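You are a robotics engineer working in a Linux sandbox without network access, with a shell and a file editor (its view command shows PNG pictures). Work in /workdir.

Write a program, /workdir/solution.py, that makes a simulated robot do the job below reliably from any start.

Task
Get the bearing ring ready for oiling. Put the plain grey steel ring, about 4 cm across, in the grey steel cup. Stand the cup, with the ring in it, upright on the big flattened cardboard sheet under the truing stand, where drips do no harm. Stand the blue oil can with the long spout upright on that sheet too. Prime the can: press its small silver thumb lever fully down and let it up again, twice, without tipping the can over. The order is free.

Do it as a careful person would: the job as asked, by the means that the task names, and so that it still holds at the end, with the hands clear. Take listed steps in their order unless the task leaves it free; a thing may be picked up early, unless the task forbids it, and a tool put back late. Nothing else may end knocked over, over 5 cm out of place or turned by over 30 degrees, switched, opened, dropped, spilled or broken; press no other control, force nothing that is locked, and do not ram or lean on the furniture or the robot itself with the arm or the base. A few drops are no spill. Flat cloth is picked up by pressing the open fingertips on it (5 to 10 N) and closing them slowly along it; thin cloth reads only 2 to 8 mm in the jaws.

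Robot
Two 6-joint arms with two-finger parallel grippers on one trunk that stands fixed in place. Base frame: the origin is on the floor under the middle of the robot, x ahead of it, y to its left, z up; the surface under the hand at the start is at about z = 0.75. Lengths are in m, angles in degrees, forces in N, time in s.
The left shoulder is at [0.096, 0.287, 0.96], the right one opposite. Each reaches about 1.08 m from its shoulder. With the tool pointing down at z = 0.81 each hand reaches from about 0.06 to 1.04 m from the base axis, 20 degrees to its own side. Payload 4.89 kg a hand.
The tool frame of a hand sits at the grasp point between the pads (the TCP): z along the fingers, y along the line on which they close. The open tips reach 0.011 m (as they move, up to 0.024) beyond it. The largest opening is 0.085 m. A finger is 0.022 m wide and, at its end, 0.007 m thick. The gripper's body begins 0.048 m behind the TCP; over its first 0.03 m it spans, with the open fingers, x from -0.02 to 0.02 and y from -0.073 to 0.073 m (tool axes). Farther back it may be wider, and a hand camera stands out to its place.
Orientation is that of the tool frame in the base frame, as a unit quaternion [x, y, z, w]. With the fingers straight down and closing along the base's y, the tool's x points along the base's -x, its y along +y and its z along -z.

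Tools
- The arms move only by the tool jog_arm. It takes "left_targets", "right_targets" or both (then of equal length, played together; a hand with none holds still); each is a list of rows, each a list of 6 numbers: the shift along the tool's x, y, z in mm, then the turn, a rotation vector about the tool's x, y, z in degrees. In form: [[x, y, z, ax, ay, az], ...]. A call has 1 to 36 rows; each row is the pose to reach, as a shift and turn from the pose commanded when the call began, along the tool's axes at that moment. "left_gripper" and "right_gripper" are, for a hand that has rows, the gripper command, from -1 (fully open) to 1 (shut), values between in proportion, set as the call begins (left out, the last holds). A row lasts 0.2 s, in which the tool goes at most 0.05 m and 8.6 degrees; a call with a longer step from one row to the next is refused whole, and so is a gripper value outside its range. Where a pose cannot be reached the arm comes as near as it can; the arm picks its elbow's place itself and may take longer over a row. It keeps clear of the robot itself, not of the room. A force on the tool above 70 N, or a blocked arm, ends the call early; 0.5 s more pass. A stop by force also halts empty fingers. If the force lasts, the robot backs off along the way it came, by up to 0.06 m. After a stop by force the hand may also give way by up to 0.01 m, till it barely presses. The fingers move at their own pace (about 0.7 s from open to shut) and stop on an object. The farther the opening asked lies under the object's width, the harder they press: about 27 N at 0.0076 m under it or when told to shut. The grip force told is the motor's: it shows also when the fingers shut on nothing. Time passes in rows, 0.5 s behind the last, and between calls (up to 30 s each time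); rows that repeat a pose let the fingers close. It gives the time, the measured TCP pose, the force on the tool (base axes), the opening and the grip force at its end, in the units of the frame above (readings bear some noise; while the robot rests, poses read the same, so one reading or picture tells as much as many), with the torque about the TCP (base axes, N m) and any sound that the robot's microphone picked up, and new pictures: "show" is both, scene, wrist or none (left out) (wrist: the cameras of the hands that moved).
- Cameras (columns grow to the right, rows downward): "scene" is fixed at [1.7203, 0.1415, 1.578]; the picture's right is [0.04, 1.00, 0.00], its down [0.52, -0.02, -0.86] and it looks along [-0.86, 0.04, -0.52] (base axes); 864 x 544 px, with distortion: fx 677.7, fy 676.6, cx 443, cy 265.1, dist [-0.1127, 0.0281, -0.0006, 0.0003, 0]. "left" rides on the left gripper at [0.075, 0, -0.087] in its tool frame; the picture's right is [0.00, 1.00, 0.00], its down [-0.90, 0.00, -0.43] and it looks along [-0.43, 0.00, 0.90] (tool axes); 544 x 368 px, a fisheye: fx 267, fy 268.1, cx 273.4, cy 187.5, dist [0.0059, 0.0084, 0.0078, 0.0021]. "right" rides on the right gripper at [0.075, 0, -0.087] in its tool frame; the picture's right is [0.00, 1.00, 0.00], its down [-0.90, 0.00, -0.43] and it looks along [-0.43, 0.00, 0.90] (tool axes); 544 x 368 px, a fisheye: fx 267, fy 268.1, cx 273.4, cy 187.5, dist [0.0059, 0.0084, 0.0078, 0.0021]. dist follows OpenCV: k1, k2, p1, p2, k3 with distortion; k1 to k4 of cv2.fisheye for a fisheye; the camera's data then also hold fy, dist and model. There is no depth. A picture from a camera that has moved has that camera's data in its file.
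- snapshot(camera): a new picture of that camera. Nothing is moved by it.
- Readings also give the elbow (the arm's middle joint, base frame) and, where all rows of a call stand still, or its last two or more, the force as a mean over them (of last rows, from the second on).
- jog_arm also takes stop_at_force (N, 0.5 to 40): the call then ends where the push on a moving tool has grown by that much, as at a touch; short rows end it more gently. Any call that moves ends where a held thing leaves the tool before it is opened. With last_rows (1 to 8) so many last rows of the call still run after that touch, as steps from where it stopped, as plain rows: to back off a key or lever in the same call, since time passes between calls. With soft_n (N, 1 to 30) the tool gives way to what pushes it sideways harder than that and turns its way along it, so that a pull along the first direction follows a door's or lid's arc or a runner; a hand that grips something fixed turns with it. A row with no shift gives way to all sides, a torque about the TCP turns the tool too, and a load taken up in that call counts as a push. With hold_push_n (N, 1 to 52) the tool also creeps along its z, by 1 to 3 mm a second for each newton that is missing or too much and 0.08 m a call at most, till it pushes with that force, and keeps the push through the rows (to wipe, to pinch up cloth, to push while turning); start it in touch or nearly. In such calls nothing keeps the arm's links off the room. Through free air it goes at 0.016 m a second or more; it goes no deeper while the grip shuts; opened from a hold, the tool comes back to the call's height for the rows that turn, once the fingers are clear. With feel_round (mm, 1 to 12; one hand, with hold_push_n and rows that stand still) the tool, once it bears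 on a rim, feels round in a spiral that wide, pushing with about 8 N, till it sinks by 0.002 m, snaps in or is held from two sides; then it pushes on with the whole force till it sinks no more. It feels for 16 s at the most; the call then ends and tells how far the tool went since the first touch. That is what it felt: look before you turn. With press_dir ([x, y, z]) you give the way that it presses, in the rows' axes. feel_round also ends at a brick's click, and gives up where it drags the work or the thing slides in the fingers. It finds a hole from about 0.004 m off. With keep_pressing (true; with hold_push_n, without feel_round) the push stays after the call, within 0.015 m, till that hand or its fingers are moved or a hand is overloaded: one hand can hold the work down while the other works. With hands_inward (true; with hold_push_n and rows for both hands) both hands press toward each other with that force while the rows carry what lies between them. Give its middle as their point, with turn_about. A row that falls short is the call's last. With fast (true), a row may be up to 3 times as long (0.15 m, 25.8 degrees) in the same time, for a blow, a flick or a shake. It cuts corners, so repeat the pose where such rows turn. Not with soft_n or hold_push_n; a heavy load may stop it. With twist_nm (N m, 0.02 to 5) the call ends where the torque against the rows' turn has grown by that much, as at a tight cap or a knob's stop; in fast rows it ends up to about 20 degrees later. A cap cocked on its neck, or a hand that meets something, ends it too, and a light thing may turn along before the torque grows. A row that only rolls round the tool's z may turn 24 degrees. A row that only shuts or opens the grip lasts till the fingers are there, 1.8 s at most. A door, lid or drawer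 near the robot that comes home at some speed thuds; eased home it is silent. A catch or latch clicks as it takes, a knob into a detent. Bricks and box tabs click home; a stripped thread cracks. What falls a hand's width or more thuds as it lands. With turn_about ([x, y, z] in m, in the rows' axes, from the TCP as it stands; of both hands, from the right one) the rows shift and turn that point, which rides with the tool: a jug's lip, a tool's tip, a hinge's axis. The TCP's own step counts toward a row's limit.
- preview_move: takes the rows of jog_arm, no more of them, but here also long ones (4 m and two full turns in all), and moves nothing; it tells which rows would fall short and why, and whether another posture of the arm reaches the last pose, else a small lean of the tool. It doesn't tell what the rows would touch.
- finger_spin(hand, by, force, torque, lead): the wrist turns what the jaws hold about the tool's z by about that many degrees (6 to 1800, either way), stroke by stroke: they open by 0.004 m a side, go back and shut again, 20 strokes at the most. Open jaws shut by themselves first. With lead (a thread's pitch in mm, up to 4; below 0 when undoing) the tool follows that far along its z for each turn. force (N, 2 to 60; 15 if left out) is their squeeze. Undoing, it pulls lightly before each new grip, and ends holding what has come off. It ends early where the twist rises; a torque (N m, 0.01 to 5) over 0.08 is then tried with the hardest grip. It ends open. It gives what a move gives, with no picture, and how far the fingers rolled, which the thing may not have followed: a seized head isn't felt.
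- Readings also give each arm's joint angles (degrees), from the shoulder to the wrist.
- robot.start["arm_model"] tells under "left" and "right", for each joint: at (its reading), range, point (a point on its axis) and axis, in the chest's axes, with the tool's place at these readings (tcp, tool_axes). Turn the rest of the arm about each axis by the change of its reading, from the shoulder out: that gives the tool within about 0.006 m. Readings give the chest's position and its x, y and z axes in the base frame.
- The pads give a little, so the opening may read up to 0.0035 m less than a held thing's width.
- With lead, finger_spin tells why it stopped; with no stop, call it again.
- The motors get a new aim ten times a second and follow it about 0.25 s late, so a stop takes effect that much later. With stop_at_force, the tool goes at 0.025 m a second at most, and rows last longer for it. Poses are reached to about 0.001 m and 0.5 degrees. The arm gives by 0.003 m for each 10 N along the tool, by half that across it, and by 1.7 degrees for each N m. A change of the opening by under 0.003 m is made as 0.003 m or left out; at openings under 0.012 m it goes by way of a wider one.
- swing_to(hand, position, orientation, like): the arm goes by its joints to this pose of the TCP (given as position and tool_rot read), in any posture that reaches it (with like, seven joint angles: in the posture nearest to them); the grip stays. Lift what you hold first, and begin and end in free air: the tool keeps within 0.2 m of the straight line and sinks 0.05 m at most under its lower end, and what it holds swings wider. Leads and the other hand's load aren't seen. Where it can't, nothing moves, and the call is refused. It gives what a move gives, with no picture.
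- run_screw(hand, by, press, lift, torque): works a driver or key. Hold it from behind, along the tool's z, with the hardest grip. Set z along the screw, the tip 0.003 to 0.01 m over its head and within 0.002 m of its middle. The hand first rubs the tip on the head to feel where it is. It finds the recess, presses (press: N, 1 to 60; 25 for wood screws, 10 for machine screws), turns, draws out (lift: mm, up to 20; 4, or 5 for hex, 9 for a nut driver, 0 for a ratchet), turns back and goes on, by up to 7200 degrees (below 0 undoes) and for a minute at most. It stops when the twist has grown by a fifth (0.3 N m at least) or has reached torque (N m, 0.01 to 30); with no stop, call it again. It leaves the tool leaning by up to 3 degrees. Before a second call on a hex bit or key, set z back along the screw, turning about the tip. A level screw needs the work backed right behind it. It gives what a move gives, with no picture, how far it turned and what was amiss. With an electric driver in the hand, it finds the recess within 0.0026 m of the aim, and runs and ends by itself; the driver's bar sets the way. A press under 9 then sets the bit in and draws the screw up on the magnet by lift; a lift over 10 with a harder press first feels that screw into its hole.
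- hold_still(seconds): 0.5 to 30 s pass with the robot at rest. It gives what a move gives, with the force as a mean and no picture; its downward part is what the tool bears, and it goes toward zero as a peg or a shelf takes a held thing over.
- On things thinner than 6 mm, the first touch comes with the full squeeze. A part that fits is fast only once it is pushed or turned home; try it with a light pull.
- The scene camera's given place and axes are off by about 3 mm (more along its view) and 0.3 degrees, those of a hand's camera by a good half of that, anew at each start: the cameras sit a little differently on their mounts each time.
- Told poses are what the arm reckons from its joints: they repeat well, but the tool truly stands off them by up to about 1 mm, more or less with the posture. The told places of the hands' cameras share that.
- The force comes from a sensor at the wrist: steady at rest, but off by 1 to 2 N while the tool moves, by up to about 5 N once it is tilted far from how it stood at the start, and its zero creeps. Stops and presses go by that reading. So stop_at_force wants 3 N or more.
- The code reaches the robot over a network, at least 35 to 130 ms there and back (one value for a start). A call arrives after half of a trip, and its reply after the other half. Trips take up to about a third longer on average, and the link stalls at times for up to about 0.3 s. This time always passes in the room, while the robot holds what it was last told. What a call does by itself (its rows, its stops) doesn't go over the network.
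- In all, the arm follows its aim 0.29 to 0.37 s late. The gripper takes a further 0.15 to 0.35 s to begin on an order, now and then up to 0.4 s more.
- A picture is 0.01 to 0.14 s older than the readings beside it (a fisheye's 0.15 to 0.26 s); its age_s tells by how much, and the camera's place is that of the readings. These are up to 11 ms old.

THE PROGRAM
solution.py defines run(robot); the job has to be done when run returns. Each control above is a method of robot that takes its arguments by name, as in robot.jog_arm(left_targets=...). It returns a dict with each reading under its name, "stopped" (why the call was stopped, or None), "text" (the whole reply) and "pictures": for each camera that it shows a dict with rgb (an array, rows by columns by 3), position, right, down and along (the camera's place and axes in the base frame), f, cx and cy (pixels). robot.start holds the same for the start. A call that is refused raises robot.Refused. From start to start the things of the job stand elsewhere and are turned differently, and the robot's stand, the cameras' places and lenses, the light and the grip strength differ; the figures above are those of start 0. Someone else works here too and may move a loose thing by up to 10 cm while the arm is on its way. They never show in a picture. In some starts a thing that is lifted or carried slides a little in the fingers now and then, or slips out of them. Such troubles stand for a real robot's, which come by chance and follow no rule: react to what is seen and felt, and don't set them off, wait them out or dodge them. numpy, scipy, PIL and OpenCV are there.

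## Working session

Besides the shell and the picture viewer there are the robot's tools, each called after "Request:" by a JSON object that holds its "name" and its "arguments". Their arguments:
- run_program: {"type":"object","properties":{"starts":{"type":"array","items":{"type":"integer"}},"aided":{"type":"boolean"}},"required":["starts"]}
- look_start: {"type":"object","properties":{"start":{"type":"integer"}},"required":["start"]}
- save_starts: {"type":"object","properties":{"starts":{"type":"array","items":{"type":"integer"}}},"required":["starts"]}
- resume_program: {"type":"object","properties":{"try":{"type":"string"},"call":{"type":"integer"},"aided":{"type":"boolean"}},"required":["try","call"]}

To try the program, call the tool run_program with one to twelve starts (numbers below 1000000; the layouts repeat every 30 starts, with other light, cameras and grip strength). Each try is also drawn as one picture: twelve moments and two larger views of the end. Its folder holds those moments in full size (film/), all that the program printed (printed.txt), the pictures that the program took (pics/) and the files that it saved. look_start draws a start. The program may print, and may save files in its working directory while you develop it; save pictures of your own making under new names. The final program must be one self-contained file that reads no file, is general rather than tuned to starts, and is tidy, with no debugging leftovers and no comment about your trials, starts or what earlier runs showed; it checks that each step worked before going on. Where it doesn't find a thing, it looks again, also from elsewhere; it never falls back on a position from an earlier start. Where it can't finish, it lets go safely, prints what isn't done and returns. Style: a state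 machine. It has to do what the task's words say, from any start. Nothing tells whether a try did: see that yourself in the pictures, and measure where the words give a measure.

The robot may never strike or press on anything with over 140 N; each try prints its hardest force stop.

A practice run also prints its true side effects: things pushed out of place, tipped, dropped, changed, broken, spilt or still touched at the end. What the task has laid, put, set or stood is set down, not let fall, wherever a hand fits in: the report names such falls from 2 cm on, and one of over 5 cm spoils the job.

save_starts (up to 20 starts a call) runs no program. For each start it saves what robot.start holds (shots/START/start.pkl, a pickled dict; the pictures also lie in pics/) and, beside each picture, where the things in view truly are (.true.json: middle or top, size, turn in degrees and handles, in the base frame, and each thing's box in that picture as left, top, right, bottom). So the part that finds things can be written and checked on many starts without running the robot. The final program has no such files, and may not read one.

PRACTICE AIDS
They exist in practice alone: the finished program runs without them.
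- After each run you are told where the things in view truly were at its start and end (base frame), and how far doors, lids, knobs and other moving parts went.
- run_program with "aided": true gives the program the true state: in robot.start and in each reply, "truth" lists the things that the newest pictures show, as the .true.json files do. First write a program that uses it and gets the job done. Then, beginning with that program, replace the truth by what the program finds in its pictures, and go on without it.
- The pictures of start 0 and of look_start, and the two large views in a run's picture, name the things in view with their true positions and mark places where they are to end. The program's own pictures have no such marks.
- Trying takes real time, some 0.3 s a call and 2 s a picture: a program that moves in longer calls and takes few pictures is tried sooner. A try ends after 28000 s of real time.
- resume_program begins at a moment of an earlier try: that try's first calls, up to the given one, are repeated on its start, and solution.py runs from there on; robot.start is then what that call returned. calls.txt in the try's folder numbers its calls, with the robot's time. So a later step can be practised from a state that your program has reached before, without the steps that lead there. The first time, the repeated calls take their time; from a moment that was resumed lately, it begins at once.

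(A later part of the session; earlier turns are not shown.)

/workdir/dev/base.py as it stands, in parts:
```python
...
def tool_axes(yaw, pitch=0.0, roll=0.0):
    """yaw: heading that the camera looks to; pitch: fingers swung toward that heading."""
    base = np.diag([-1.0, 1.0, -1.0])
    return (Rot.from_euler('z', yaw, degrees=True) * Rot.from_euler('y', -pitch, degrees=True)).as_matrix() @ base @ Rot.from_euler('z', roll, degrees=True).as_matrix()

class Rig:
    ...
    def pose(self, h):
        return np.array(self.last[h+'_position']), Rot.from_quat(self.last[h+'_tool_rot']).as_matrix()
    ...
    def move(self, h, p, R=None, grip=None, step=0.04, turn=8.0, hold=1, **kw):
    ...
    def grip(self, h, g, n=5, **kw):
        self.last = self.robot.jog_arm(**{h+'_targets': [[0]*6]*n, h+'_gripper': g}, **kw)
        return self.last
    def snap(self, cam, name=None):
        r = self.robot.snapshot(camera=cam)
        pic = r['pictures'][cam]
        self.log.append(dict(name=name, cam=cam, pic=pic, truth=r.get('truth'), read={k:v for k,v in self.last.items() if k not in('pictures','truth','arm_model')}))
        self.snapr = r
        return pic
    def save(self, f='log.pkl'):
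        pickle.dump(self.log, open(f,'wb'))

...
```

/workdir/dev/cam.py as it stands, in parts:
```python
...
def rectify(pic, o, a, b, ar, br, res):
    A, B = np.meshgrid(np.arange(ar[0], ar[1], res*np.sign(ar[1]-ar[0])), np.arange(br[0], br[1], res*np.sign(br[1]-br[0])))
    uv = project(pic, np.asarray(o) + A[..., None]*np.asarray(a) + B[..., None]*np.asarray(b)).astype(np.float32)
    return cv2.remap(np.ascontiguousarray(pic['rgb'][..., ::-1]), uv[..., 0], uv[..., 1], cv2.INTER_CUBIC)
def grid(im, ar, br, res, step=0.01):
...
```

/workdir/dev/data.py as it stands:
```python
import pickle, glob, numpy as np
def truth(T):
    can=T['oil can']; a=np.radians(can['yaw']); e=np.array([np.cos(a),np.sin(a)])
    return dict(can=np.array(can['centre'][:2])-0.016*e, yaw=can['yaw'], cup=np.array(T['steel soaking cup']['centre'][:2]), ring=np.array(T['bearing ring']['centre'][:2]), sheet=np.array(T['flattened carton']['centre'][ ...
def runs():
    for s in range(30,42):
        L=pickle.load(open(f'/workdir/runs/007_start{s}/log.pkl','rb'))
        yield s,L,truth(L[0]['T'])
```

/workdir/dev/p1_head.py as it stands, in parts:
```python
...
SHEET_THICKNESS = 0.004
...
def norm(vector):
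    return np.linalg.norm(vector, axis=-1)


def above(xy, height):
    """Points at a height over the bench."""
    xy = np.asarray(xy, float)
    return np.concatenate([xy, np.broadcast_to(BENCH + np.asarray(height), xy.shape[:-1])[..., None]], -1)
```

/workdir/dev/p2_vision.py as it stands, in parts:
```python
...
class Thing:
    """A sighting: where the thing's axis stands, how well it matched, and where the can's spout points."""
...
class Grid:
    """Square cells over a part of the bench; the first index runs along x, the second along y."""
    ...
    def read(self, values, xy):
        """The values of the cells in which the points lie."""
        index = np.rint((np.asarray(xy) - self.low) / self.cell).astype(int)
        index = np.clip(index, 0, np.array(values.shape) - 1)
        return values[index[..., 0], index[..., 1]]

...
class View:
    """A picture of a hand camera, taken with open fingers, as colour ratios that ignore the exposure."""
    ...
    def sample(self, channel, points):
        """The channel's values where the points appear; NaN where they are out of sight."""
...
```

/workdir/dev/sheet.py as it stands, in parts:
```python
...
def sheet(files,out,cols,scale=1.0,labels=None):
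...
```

```bash
cd /workdir/dev; cat > v4.py <<'E'
exec(open('p1_head.py').read()+open('p2_vision.py').read())
from data import *; from sheet import *
G=Grid((0.15,-0.6),(1.1,0.95),0.004)
ims=[]
for s,L,T in runs():
    if s not in (30,33,35,38,39): continue
    for l in L[:4]:
        v=View(l['pic']); P=above(G.xy,0.002)
        y,w,li=[v.sample(c,P) for c in (v.yellow,v.warm,v.light)]
        ref=(G.xy[...,0]<0.55)&(G.xy[...,0]>0.4)&(np.abs(G.xy[...,1]-v.eye[1])<0.3)
        d=cv2.GaussianBlur(y-np.nanmedian(y[ref]),(0,0),1.5)
        im=cv2.applyColorMap(np.clip(np.nan_to_num(d,nan=-1)*800+100,0,255).astype(np.uint8),cv2.COLORMAP_JET)
        ims.append(im[::-1,::-1].copy())
sheet(ims,'../view/a.png',4,1.1)
E
python3 v4.py
```

```text
(no output)
```

View /workdir/view/a.png

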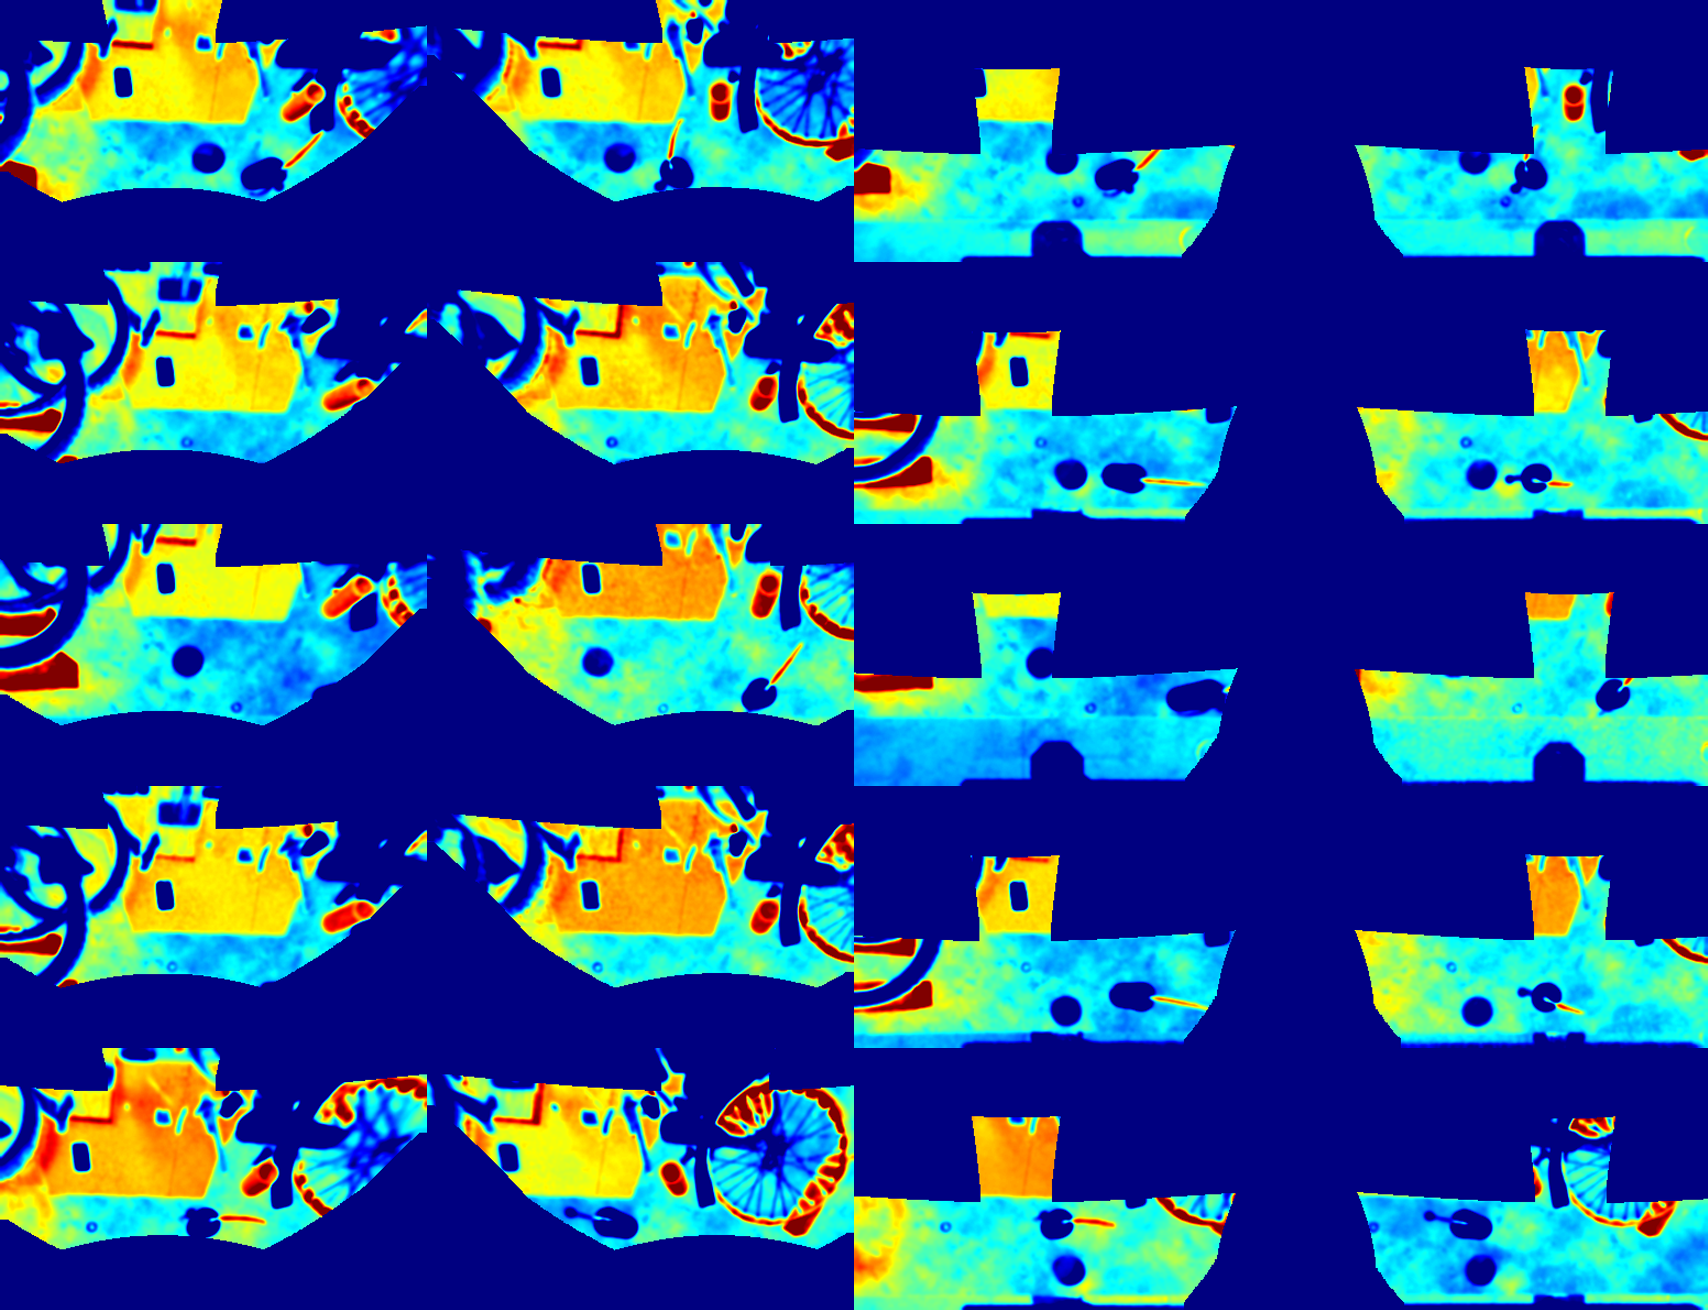

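```bash
cd /workdir/dev; cat > p3_ground.py <<'E'
class Ground:
    """Where the bench and the cardboard sheet lie bare, from pictures that see the bench ahead of the robot."""

    def __init__(self, views, things):
        self.grid = Grid((0.12, -0.7), (1.1, 1.0), 0.004)
        tones = [self._tones(view) for view in views]
        bare = np.any([(yellow > -0.08) & (yellow < 0.14) & (warm > -0.14) & (warm < 0.24) & (light > -0.6)
                       for yellow, warm, light in tones], 0)
        for thing in things:
            bare |= norm(self.grid.xy - thing.xy) < 0.1
        self.room = self._depth(ndimage.binary_closing(bare, iterations=1))
        sheet = self._sheet(tones)
        self.sheet_room = self._depth(sheet)
        self.sheet_depth = self._depth(ndimage.binary_fill_holes(sheet))
        self.middle = self.grid.xy[np.unravel_index(self.sheet_room.argmax(), sheet.shape)]
        self.has_sheet = self.sheet_room.max() > 0.075

    def _depth(self, mask):
        """Each cell's distance from the outside of the mask."""
        return ndimage.distance_transform_edt(np.pad(mask, 1))[1:-1, 1:-1] * self.grid.cell

    def _tones(self, view):
        """The view's colours on the grid, relative to those of the bench below the camera."""
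        plans = [cv2.GaussianBlur(view.sample(channel, above(self.grid.xy, 0.002)), (7, 7), 1.2)
                 for channel in (view.yellow, view.warm, view.light)]
        bench = (np.abs(self.grid.xy - (0.48, view.eye[1])) < (0.07, 0.3)).all(-1)
        return [plan - np.nanmedian(plan[bench]) for plan in plans]

    def _sheet(self, tones):
        """The sheet is the widest even patch that is yellower than the bench; no view may speak against a cell."""
        seen, against = np.zeros((2, *self.grid.xy.shape[:2]), bool)
        for yellow, _, light in tones:
            depth = self._depth((yellow > 0.05) & (yellow < 0.17) & (light > -0.35))
            if depth.max() > 0.06:
                tone = np.median(yellow[depth > 0.6 * depth.max()])
                seen |= np.isfinite(yellow)
                against |= (yellow < tone - 0.04) | (yellow > tone + 0.05) | (light < -0.45)
        labels, _ = ndimage.label(seen & ~against)
        widest = labels.flat[self._depth(labels > 0).argmax()]
        return (labels == widest) & (labels > 0)

    def on_sheet(self, xy, radius):
        return self.grid.read(self.sheet_depth, xy) >= radius

    def level(self, xy):
        """The height of the ground at a place."""
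        return SHEET_THICKNESS if self.on_sheet(xy, self.grid.cell) else 0.0


E
cat > v5.py <<'E'
exec(open('p1_head.py').read()+open('p2_vision.py').read()+open('p3_ground.py').read())
from data import *; from sheet import *; from cam import rectify
ims=[]
for s,L,T in runs():
    V=[View(l['pic']) for l in L[:4]]
    g=Ground(V,[Thing(T[k],1) for k in ('can','cup','ring')])
    im=rectify(L[0]['pic'],[0,0,0.75],[0,1,0],[1,0,0],(-0.7,1.0),(0.12,1.1),0.004)
    im2=rectify(L[3]['pic'],[0,0,0.75],[0,1,0],[1,0,0],(-0.7,1.0),(0.12,1.1),0.004)
    im=np.where(im.sum(-1,keepdims=True)<30,im2,im)[:g.room.shape[0],:g.room.shape[1]].copy()
    im[g.room==0]//=3
    im[(g.sheet_room>0)&(g.sheet_room<0.005)]=(0,255,0)
    im[(g.sheet_room>0.075)]=(255,0,0)
    ims.append(im[::-1,::-1].copy())
    near=[g.grid.xy[...,0][(g.sheet_room>0)&(np.abs(g.grid.xy[...,1]-T['sheet'][1]-d)<0.003)].min()-T['sheet'][0] for d in (-0.25,-0.15,-0.05,0.05)]
    print(s,np.round(g.middle-T['sheet'],3),g.sheet_room.max().round(3),np.round(near,3))
sheet(ims,'../view/a.png',4,1.1)
E
python3 v5.py
```

```text
30 [-0.134 -0.064] 0.143 [-0.282 -0.278 -0.274 -0.27 ]
31 [-0.134 -0.066] 0.14 [-0.278 -0.274 -0.274 -0.266]
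32 [-0.13  -0.066] 0.143 [-0.278 -0.274 -0.27  -0.266]
33 [-0.13  -0.066] 0.143 [-0.278 -0.274 -0.27  -0.266]
34 [-0.132 -0.072] 0.14 [-0.276 -0.276 -0.268 -0.264]
35 [-0.162 -0.195] 0.119 [-0.278 -0.278 -0.274 -0.27 ]
36 [-0.13  -0.062] 0.143 [-0.274 -0.274 -0.27  -0.262]
37 [-0.132 -0.068] 0.14 [-0.28  -0.276 -0.268 -0.264]
38 [-0.126 -0.062] 0.142 [-0.274 -0.27  -0.27  -0.266]
39 [-0.13  -0.066] 0.143 [-0.274 -0.274 -0.27  -0.266]
40 [-0.13  -0.065] 0.144 [-0.274 -0.274 -0.27  -0.266]
41 [-0.134 -0.067] 0.144 [-0.278 -0.278 -0.274 -0.27 ]
```

View /workdir/view/a.png

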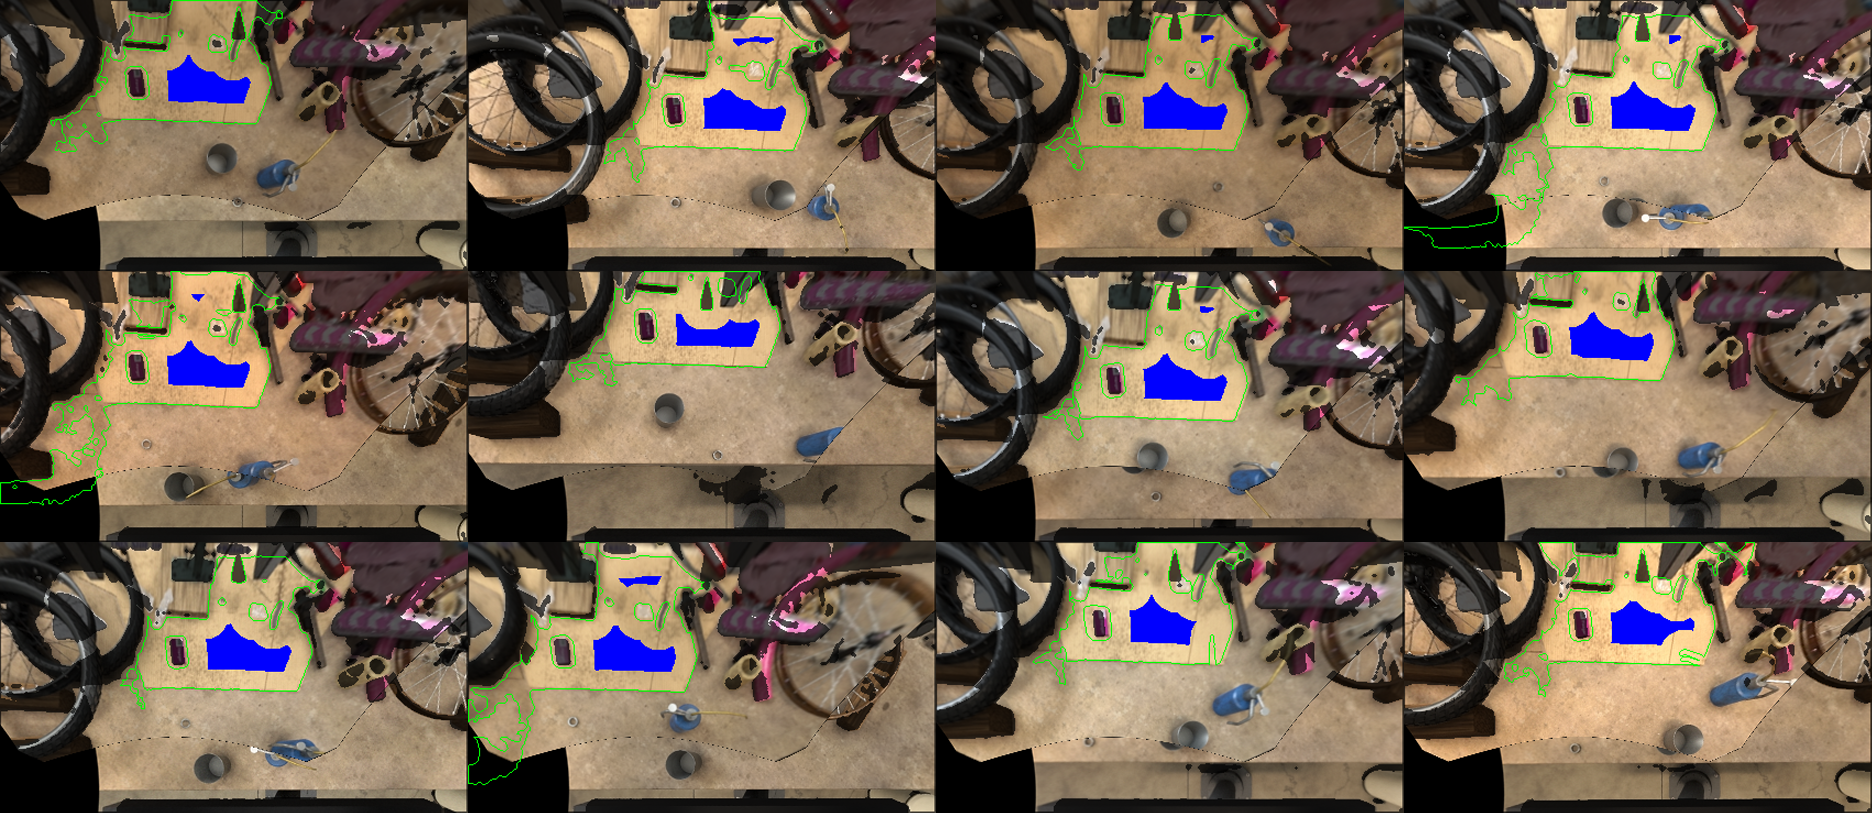

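```bash
cd /workdir; cat > dev/e5.py <<'E'
def run(robot):
    g = Rig(robot); T = {t['name']:t for t in robot.start['truth']}
    def w(h):
        r = robot.hold_still(seconds=1.0); g.last = r; return np.round(r[h+'_mean force'],2), r[h+'_width'], r[h+'_position']
    g.move('left', [0.36,0.29,1.42], tool_axes(0), hold=2); g.snap('left')
    h='right'
    g.move(h, [0.45,0.0,0.97], tool_axes(0), hold=2)
    shown=set()
    for yaw in (0,):
      for x in (0.2,0.24,0.28,0.34,0.42):
        line=''
        for y in np.arange(-0.45,0.51,0.05):
            rows = g.rows(h,[x,y,0.97],tool_axes(yaw),step=10,turn=400)+g.rows(h,[x,y,0.775],tool_axes(yaw),step=10,turn=400)
            r = robot.preview_move(right_targets=[[float(v) for v in q] for q in rows]); t=r['text']
            key=''.join(c for c in t if c.isalpha())[:150]
            if key not in shown and len(shown)<6: shown.add(key); print(x,round(y,2),{k:v for k,v in r.items() if k!='truth'})
            line+= 'X' if 'short' in t and 'by' in t else '.'
        print(x,line)
    g.move(h, [0.36,-0.29,1.42], tool_axes(0), hold=2)
    h='left'; ring=np.array(T['bearing ring']['centre'][:2]); cup=np.array(T['steel soaking cup']['centre'][:2])
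    R=tool_axes(60)
    g.move(h,[*ring,0.97],R); g.move(h,[*ring,0.79],R,grip=1-2*55/85,hold=3)
    g.move(h,[*ring,0.76],R,stop_at_force=4,step=0.003); z=g.pose(h)[0][2]
    g.move(h,[*ring,z+0.0045],R,hold=2); print('before',w(h)); g.grip(h,1,5); print('ring',w(h))
    g.move(h,[*ring,0.85],R); print('lifted',w(h)); g.move(h,[*cup,0.85],R,step=0.02,hold=2); g.snap(h)
    g.move(h,[*cup,0.775],R,stop_at_force=3,step=0.003); print('rim',w(h)); g.snap(h)
    p=g.pose(h)[0]; g.move(h,p+[0,0,0.0015],R); g.grip(h,1-2*42/85,5); print(w(h)); g.snap(h)
    g.move(h,[*cup,0.88],R); g.grip(h,-1,5); g.snap(h); g.move(h,[*cup,0.97],R,hold=2); g.snap(h)
    R=Rot.from_euler('x',-7,degrees=True).as_matrix()@tool_axes(0); print(R[:,2])
    p=np.array([cup[0],cup[1]+0.046,0.806])
    g.move(h,p+[0,0,0.08],R,grip=1-2*36/85,hold=3); g.move(h,p,R,stop_at_force=4,step=0.005); print('before',w(h))
    g.grip(h,1,6); print('cup',w(h)); g.snap(h); print(thing(g.snapr['truth'],'steel soaking cup'))
    g.move(h,p+[0,0,0.02],R,step=0.01); print('lifted',w(h)); g.snap(h); print(thing(g.snapr['truth'],'steel soaking cup'),thing(g.snapr['truth'],'bearing ring'))
    p=np.array([0.73,0.37,0.826]); g.move(h,p,R,step=0.02); print(w(h))
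    g.move(h,p-[0,0,0.03],R,stop_at_force=4,step=0.003); print('down',w(h)); g.grip(h,1-2*30/85,5)
    g.move(h,p+[0,0,0.06],R); g.move(h,[0.73,0.325,0.95],tool_axes(0),grip=-1,hold=4); g.snap(h); print(thing(g.snapr['truth'],'steel soaking cup'))
    can=T['oil can']; e=np.array([math.cos(math.radians(can['yaw'])), math.sin(math.radians(can['yaw']))]); ax=np.array(can['centre'][:2])-0.015*e
    R=tool_axes(can['yaw'])
    g.move(h,[0.73,0.325,0.97]); g.move(h,[*ax,0.97],R); g.move(h,[*ax,0.91],R,grip=1-2*60/85); g.move(h,[*ax,0.861],R,stop_at_force=4,step=0.005); print('before',w(h))
    g.grip(h,1,6); print('can',w(h)); g.move(h,[*ax,0.881],R,step=0.01); print('lifted',w(h)); g.snap(h); print(thing(g.snapr['truth'],'oil can'))
    g.move(h,[0.73,0.16,0.881],tool_axes(0),step=0.02); g.move(h,[0.73,0.16,0.85],tool_axes(0),step=0.003,stop_at_force=4); print('down',w(h))
    g.grip(h,-1,6); g.move(h,[0.73,0.16,0.96],tool_axes(0),hold=2); g.snap(h); print(thing(g.snapr['truth'],'oil can'))
    g.save()
E
cat dev/base.py dev/e5.py > solution.py
```

```text
(no output)
```

Request:
{"name": "run_program", "arguments": {"starts": [0], "aided": true}}

```text
start 0: the program ran to its end; ended at 118 s after 160 calls; force stops 0; side effects: none; picture: runs/008_start0/film.png
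truly, at the start (base frame, m): bearing ring middle [0.369, 0.136, 0.753], turned -54.0 degrees; steel soaking cup middle [0.506, 0.212, 0.78], turned 117.0 degrees; flattened carton middle [0.934, 0.377, 0.752], turned -90.0 degrees; oil can middle [0.469, 0.022, 0.837], turned -25.0 degrees; oil can thumb lever middle [0.414, 0.047, 0.873], turned to -0.0 degrees (shut 0.0, open 22.0); right feeler screw middle [0.853, 0.375, 1.021], turned to -0.0 degrees (shut 2160.0, open -1440.0); left feeler screw middle [0.858, 0.469, 1.026], turned to 0.0 degrees (shut 2160.0, open -1440.0); spoke nipple middle [0.876, 0.413, 1.185], turned to -270.0 degrees (shut 720.0, open -900.0); spoke nipple middle [0.9, 0.413, 1.221], turned to -60.0 degrees (shut 720.0, open -900.0); gauge arm middle [0.928, 0.431, 0.917], turned to 0.5 degrees (shut 0.0, open 32.0); purple hanger packet middle [0.797, 0.501, 0.758], turned -174.0 degrees; spoke nipple middle [0.931, 0.406, 1.251], turned to -360.0 degrees (shut 720.0, open -900.0); thick cardboard core middle [0.699, -0.11, 0.787], turned -90.0 degrees; spoke nipple middle [0.603, -0.302, 0.807], turned to 0.0 degrees (shut 720.0, open -900.0)
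truly, at the end (base frame, m): bearing ring middle [0.731, 0.325, 0.761], turned -50.0 degrees; steel soaking cup middle [0.73, 0.325, 0.784], turned 120.0 degrees; flattened carton middle [0.934, 0.377, 0.752], turned -90.0 degrees; oil can middle [0.745, 0.16, 0.841], turned 0.0 degrees; oil can thumb lever middle [0.685, 0.159, 0.877], turned to -0.0 degrees (shut 0.0, open 22.0); right feeler screw middle [0.853, 0.375, 1.021], turned to -0.0 degrees (shut 2160.0, open -1440.0); pipe wrench middle [0.851, 0.027, 0.763], turned -167.0 degrees; curved tyre lever middle [0.931, 0.144, 0.755], turned 162.0 degrees; wrench adjusting screw middle [0.933, 0.059, 0.768], turned to -0.0 degrees (shut -1440.0, open 1620.0); small zip bag middle [0.942, 0.208, 0.756]; spoke nipple middle [0.895, 0.423, 0.98], turned to -15.0 degrees (shut 720.0, open -900.0); wrench jaw middle [0.96, 0.06, 0.765], slid to -0.0 (shut -0.016, open 0.018); thick cardboard core middle [0.699, -0.11, 0.787], turned -90.0 degrees; short tube offcut middle [0.974, 0.032, 0.77]; gauge arm middle [0.928, 0.431, 0.917], turned to 0.5 degrees (shut 0.0, open 32.0); left feeler screw middle [0.858, 0.469, 1.026], turned to 0.0 degrees (shut 2160.0, open -1440.0)
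truly, parts that move: oil can thumb lever turns from 0 (shut) to 22 (open) degrees: -0 at the start, -0 to -0 on the way, -0 at the end; right feeler screw turns from 2160 (shut) to -1440 (open) degrees: -0 at the start, -0 to -0 on the way, -0 at the end; left feeler screw turns from 2160 (shut) to -1440 (open) degrees: 0 at the start, 0 to 0 on the way, 0 at the end; spoke nipple turns from 720 (shut) to -900 (open) degrees: -270 at the start, -270 to -270 on the way, -270 at the end; spoke nipple turns from 720 (shut) to -900 (open) degrees: -60 at the start, -60 to -60 on the way, -60 at the end; gauge arm turns from 0 (shut) to 32 (open) degrees: 0.5 at the start, 0.5 to 0.5 on the way, 0.5 at the end; spoke nipple turns from 720 (shut) to -900 (open) degrees: -360 at the start, -360 to -360 on the way, -360 at the end; spoke nipple turns from 720 (shut) to -900 (open) degrees: 0 at the start, 0 to 0 on the way, 0 at the end
2, 0.03, 0.14]), 0.0551, [0.3689, 0.136, 0.774])
ring (array([0.14, 0.08, 0.32]), 0.0324, [0.3689, 0.1359, 0.774])
lifted (array([-0.03, -0.25, -0.55]), 0.0324, [0.3683, 0.1365, 0.8502])
move left [0.506 0.212 0.775] err [ 0.0004 -0.0001  0.0142] stopped in row 23 (left hand): the force on the tool changed by as much as was asked; the commanded pose now lies on the row's line, as far along as the tool got
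rim (array([-0.07, -0.11,  0.36]), 0.0324, [0.5065, 0.212, 0.7892])
(array([ 0.21, -0.1 ,  0.02]), 0.0418, [0.5064, 0.212, 0.7908])
[ 0.         -0.12186934 -0.99254615]
before (array([-0.01,  0.26,  0.21]), 0.0367, [0.5058, 0.2583, 0.806])
cup (array([-0.11,  0.33,  0.77]), 0.0058, [0.5058, 0.2584, 0.8062])
{'name': 'steel soaking cup', 'centre': [0.505, 0.214, 0.78], 'size': [0.096, 0.094, 0.06], 'yaw': 116.0, 'tilt': 0, 'foot_top_z': [0.75, 0.811]}
lifted (array([ 0.31,  0.1 , -0.99]), 0.0058, [0.5056, 0.2574, 0.826])
{'name': 'steel soaking cup', 'centre': [0.506, 0.213, 0.799], 'size': [0.096, 0.094, 0.06], 'yaw': 117.0, 'tilt': 1, 'foot_top_z': [0.768, 0.831]} {'name': 'bearing ring', 'centre': [0.507, 0.213, 0.777], 'size': [0.035, 0.035, 0.007], 'yaw': -53.0, 'tilt': 1, 'foot_top_z': [0.773, 0.781]}
(array([ 0.28, -0.16, -0.99]), 0.005, [0.7304, 0.3707, 0.8252])
move left [0.73  0.37  0.796] err [ 0.0004 -0.0006  0.0154] stopped in row 7 (left hand): the force on the tool changed by as much as was asked; the commanded pose now lies on the row's line, as far along as the tool got
down (array([ 0.05, -0.15,  0.29]), 0.005, [0.7306, 0.3694, 0.8118])
{'name': 'steel soaking cup', 'centre': [0.73, 0.325, 0.784], 'size': [0.096, 0.094, 0.06], 'yaw': 120.0, 'tilt': 0, 'foot_top_z': [0.754, 0.814]}
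before (array([-0.09,  0.06,  0.41]), 0.0605, [0.4552, 0.0288, 0.8609])
can (array([-0.35, -1.05,  0.78]), 0.0338, [0.4551, 0.0286, 0.861])
lifted (array([ 0.05,  0.02, -3.33]), 0.0338, [0.4559, 0.0289, 0.8811])
{'name': 'oil can', 'centre': [0.47, 0.023, 0.857], 'size': [0.197, 0.078, 0.174], 'yaw': -25.0, 'tilt': 1, 'foot_top_z': [0.77, 0.945]}
move left [0.73 0.16 0.85] err [-0.0001 -0.0001  0.0151] stopped in row 8 (left hand): the force on the tool changed by as much as was asked; the commanded pose now lies on the row's line, as far along as the tool got
down (array([-0.18,  0.2 , -2.38]), 0.0338, [0.73, 0.1599, 0.8651])
{'name': 'oil can', 'centre': [0.745, 0.16, 0.841], 'size': [0.197, 0.078, 0.174], 'yaw': 0.0, 'tilt': 0, 'foot_top_z': [0.754, 0.928]}
```

```bash
cd /workdir; ls -la . dev runs view | head -150; cat dev/p1_head.py
```

```text
.:
total 40
drwxr-xr-x  8 agent agent 4096 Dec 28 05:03 .
drwxr-xr-x 22 root  root  4096 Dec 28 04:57 ..
drwxr-xr-x  2 agent agent 4096 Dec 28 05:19 dev
drwxr-xr-x  2 agent agent 4096 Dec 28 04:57 pics
drwxr-xr-x 19 agent agent 4096 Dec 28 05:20 runs
drwxr-xr-x 32 agent agent 4096 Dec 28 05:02 shots
-rw-r--r--  1 agent agent 5932 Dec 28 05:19 solution.py
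drwxr-xr-x  3 agent agent 4096 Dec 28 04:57 start0
drwxr-xr-x  2 agent agent 4096 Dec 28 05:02 view

dev:
total 96
drwxr-xr-x 2 agent agent 4096 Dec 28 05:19 .
drwxr-xr-x 8 agent agent 4096 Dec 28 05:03 ..
-rw-r--r-- 1 agent agent 2519 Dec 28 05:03 base.py
-rw-r--r-- 1 agent agent 1800 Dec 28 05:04 cam.py
-rw-r--r-- 1 agent agent  501 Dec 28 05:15 data.py
-rw-r--r-- 1 agent agent  897 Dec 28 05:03 e1.py
-rw-r--r-- 1 agent agent 1459 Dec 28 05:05 e2.py
-rw-r--r-- 1 agent agent 1343 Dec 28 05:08 e3.py
-rw-r--r-- 1 agent agent 2170 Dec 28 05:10 e4.py
-rw-r--r-- 1 agent agent 3413 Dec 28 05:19 e5.py
-rw-r--r-- 1 agent agent 1567 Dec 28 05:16 p1_head.py
-rw-r--r-- 1 agent agent 8419 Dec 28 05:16 p2_vision.py
-rw-r--r-- 1 agent agent 2534 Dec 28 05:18 p3_ground.py
-rw-r--r-- 1 agent agent  649 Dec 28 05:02 sheet.py
-rw-r--r-- 1 agent agent 1073 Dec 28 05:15 t1.py
-rw-r--r-- 1 agent agent  931 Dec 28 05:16 t2.py
-rw-r--r-- 1 agent agent  628 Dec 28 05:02 tab.py
-rw-r--r-- 1 agent agent  285 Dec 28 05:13 v1.py
-rw-r--r-- 1 agent agent 1071 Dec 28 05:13 v2.py
-rw-r--r-- 1 agent agent  634 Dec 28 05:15 v3.py
-rw-r--r-- 1 agent agent  670 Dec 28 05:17 v4.py
-rw-r--r-- 1 agent agent  968 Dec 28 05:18 v5.py

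runs:
total 76
drwxr-xr-x 19 agent agent 4096 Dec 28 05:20 .
drwxr-xr-x  8 agent agent 4096 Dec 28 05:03 ..
drwxr-xr-x  3 agent agent 4096 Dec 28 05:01 002_start1
drwxr-xr-x  4 agent agent 4096 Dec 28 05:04 004_start0
drwxr-xr-x  4 agent agent 4096 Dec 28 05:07 005_start0
drwxr-xr-x  4 agent agent 4096 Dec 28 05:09 006_start0
drwxr-xr-x  4 agent agent 4096 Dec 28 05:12 007_start30
drwxr-xr-x  4 agent agent 4096 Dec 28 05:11 007_start31
drwxr-xr-x  4 agent agent 4096 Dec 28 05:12 007_start32
drwxr-xr-x  4 agent agent 4096 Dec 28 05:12 007_start33
drwxr-xr-x  4 agent agent 4096 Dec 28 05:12 007_start34
drwxr-xr-x  4 agent agent 4096 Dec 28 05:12 007_start35
drwxr-xr-x  4 agent agent 4096 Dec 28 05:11 007_start36
drwxr-xr-x  4 agent agent 4096 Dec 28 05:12 007_start37
drwxr-xr-x  4 agent agent 4096 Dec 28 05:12 007_start38
drwxr-xr-x  4 agent agent 4096 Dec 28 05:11 007_start39
drwxr-xr-x  4 agent agent 4096 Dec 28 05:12 007_start40
drwxr-xr-x  4 agent agent 4096 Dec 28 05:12 007_start41
drwxr-xr-x  4 agent agent 4096 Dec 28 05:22 008_start0

view:
total 4200
drwxr-xr-x 2 agent agent    4096 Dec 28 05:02 .
drwxr-xr-x 8 agent agent    4096 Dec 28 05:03 ..
-rw-r--r-- 1 agent agent 2580821 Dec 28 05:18 a.png
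-rw-r--r-- 1 agent agent 1707849 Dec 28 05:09 b.png
"""Get the bearing ring ready for oiling.

A state machine surveys the bench with the hand cameras, stands the oil can on the cardboard sheet
and primes it there, lays the ring in the cup, stands the cup on the sheet and inspects the result.
Lengths are in metres and angles in degrees, in the base frame; heights are measured from the bench.
"""
import math
from dataclasses import dataclass, replace

import cv2
import numpy as np
from scipy import ndimage
from scipy.spatial.transform import Rotation

BENCH = 0.75
SHEET_THICKNESS = 0.004

# Shapes of the things.
RING_HEIGHT, RING_RADIUS, RING_WALL = 0.007, 0.0175, 0.005
CUP_HEIGHT, CUP_RADIUS, CUP_FOOT = 0.060, 0.0475, 0.040
CAN_SHOULDER, CAN_RADIUS = 0.080, 0.039
# Parts of the can as (distance from its axis toward the spout, height).
SPOUT = np.array([(0.012, 0.135), (0.058, 0.168), (0.095, 0.172), (0.112, 0.164)])
LEVER_PIVOT, LEVER_PAD, PAD_RADIUS = np.array([-0.007, 0.110]), np.array([-0.057, 0.129]), 0.011


def unit(degrees):
    """Level unit vectors for one or many headings."""
    angle = np.radians(degrees)
    return np.stack([np.cos(angle), np.sin(angle)], -1)


def bearing(vector):
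    return np.degrees(np.arctan2(vector[..., 1], vector[..., 0]))


def wrap(degrees):
    return (degrees + 180.0) % 360.0 - 180.0


def norm(vector):
    return np.linalg.norm(vector, axis=-1)


def above(xy, height):
    """Points at a height over the bench."""
    xy = np.asarray(xy, float)
    return np.concatenate([xy, np.broadcast_to(BENCH + np.asarray(height), xy.shape[:-1])[..., None]], -1)
```

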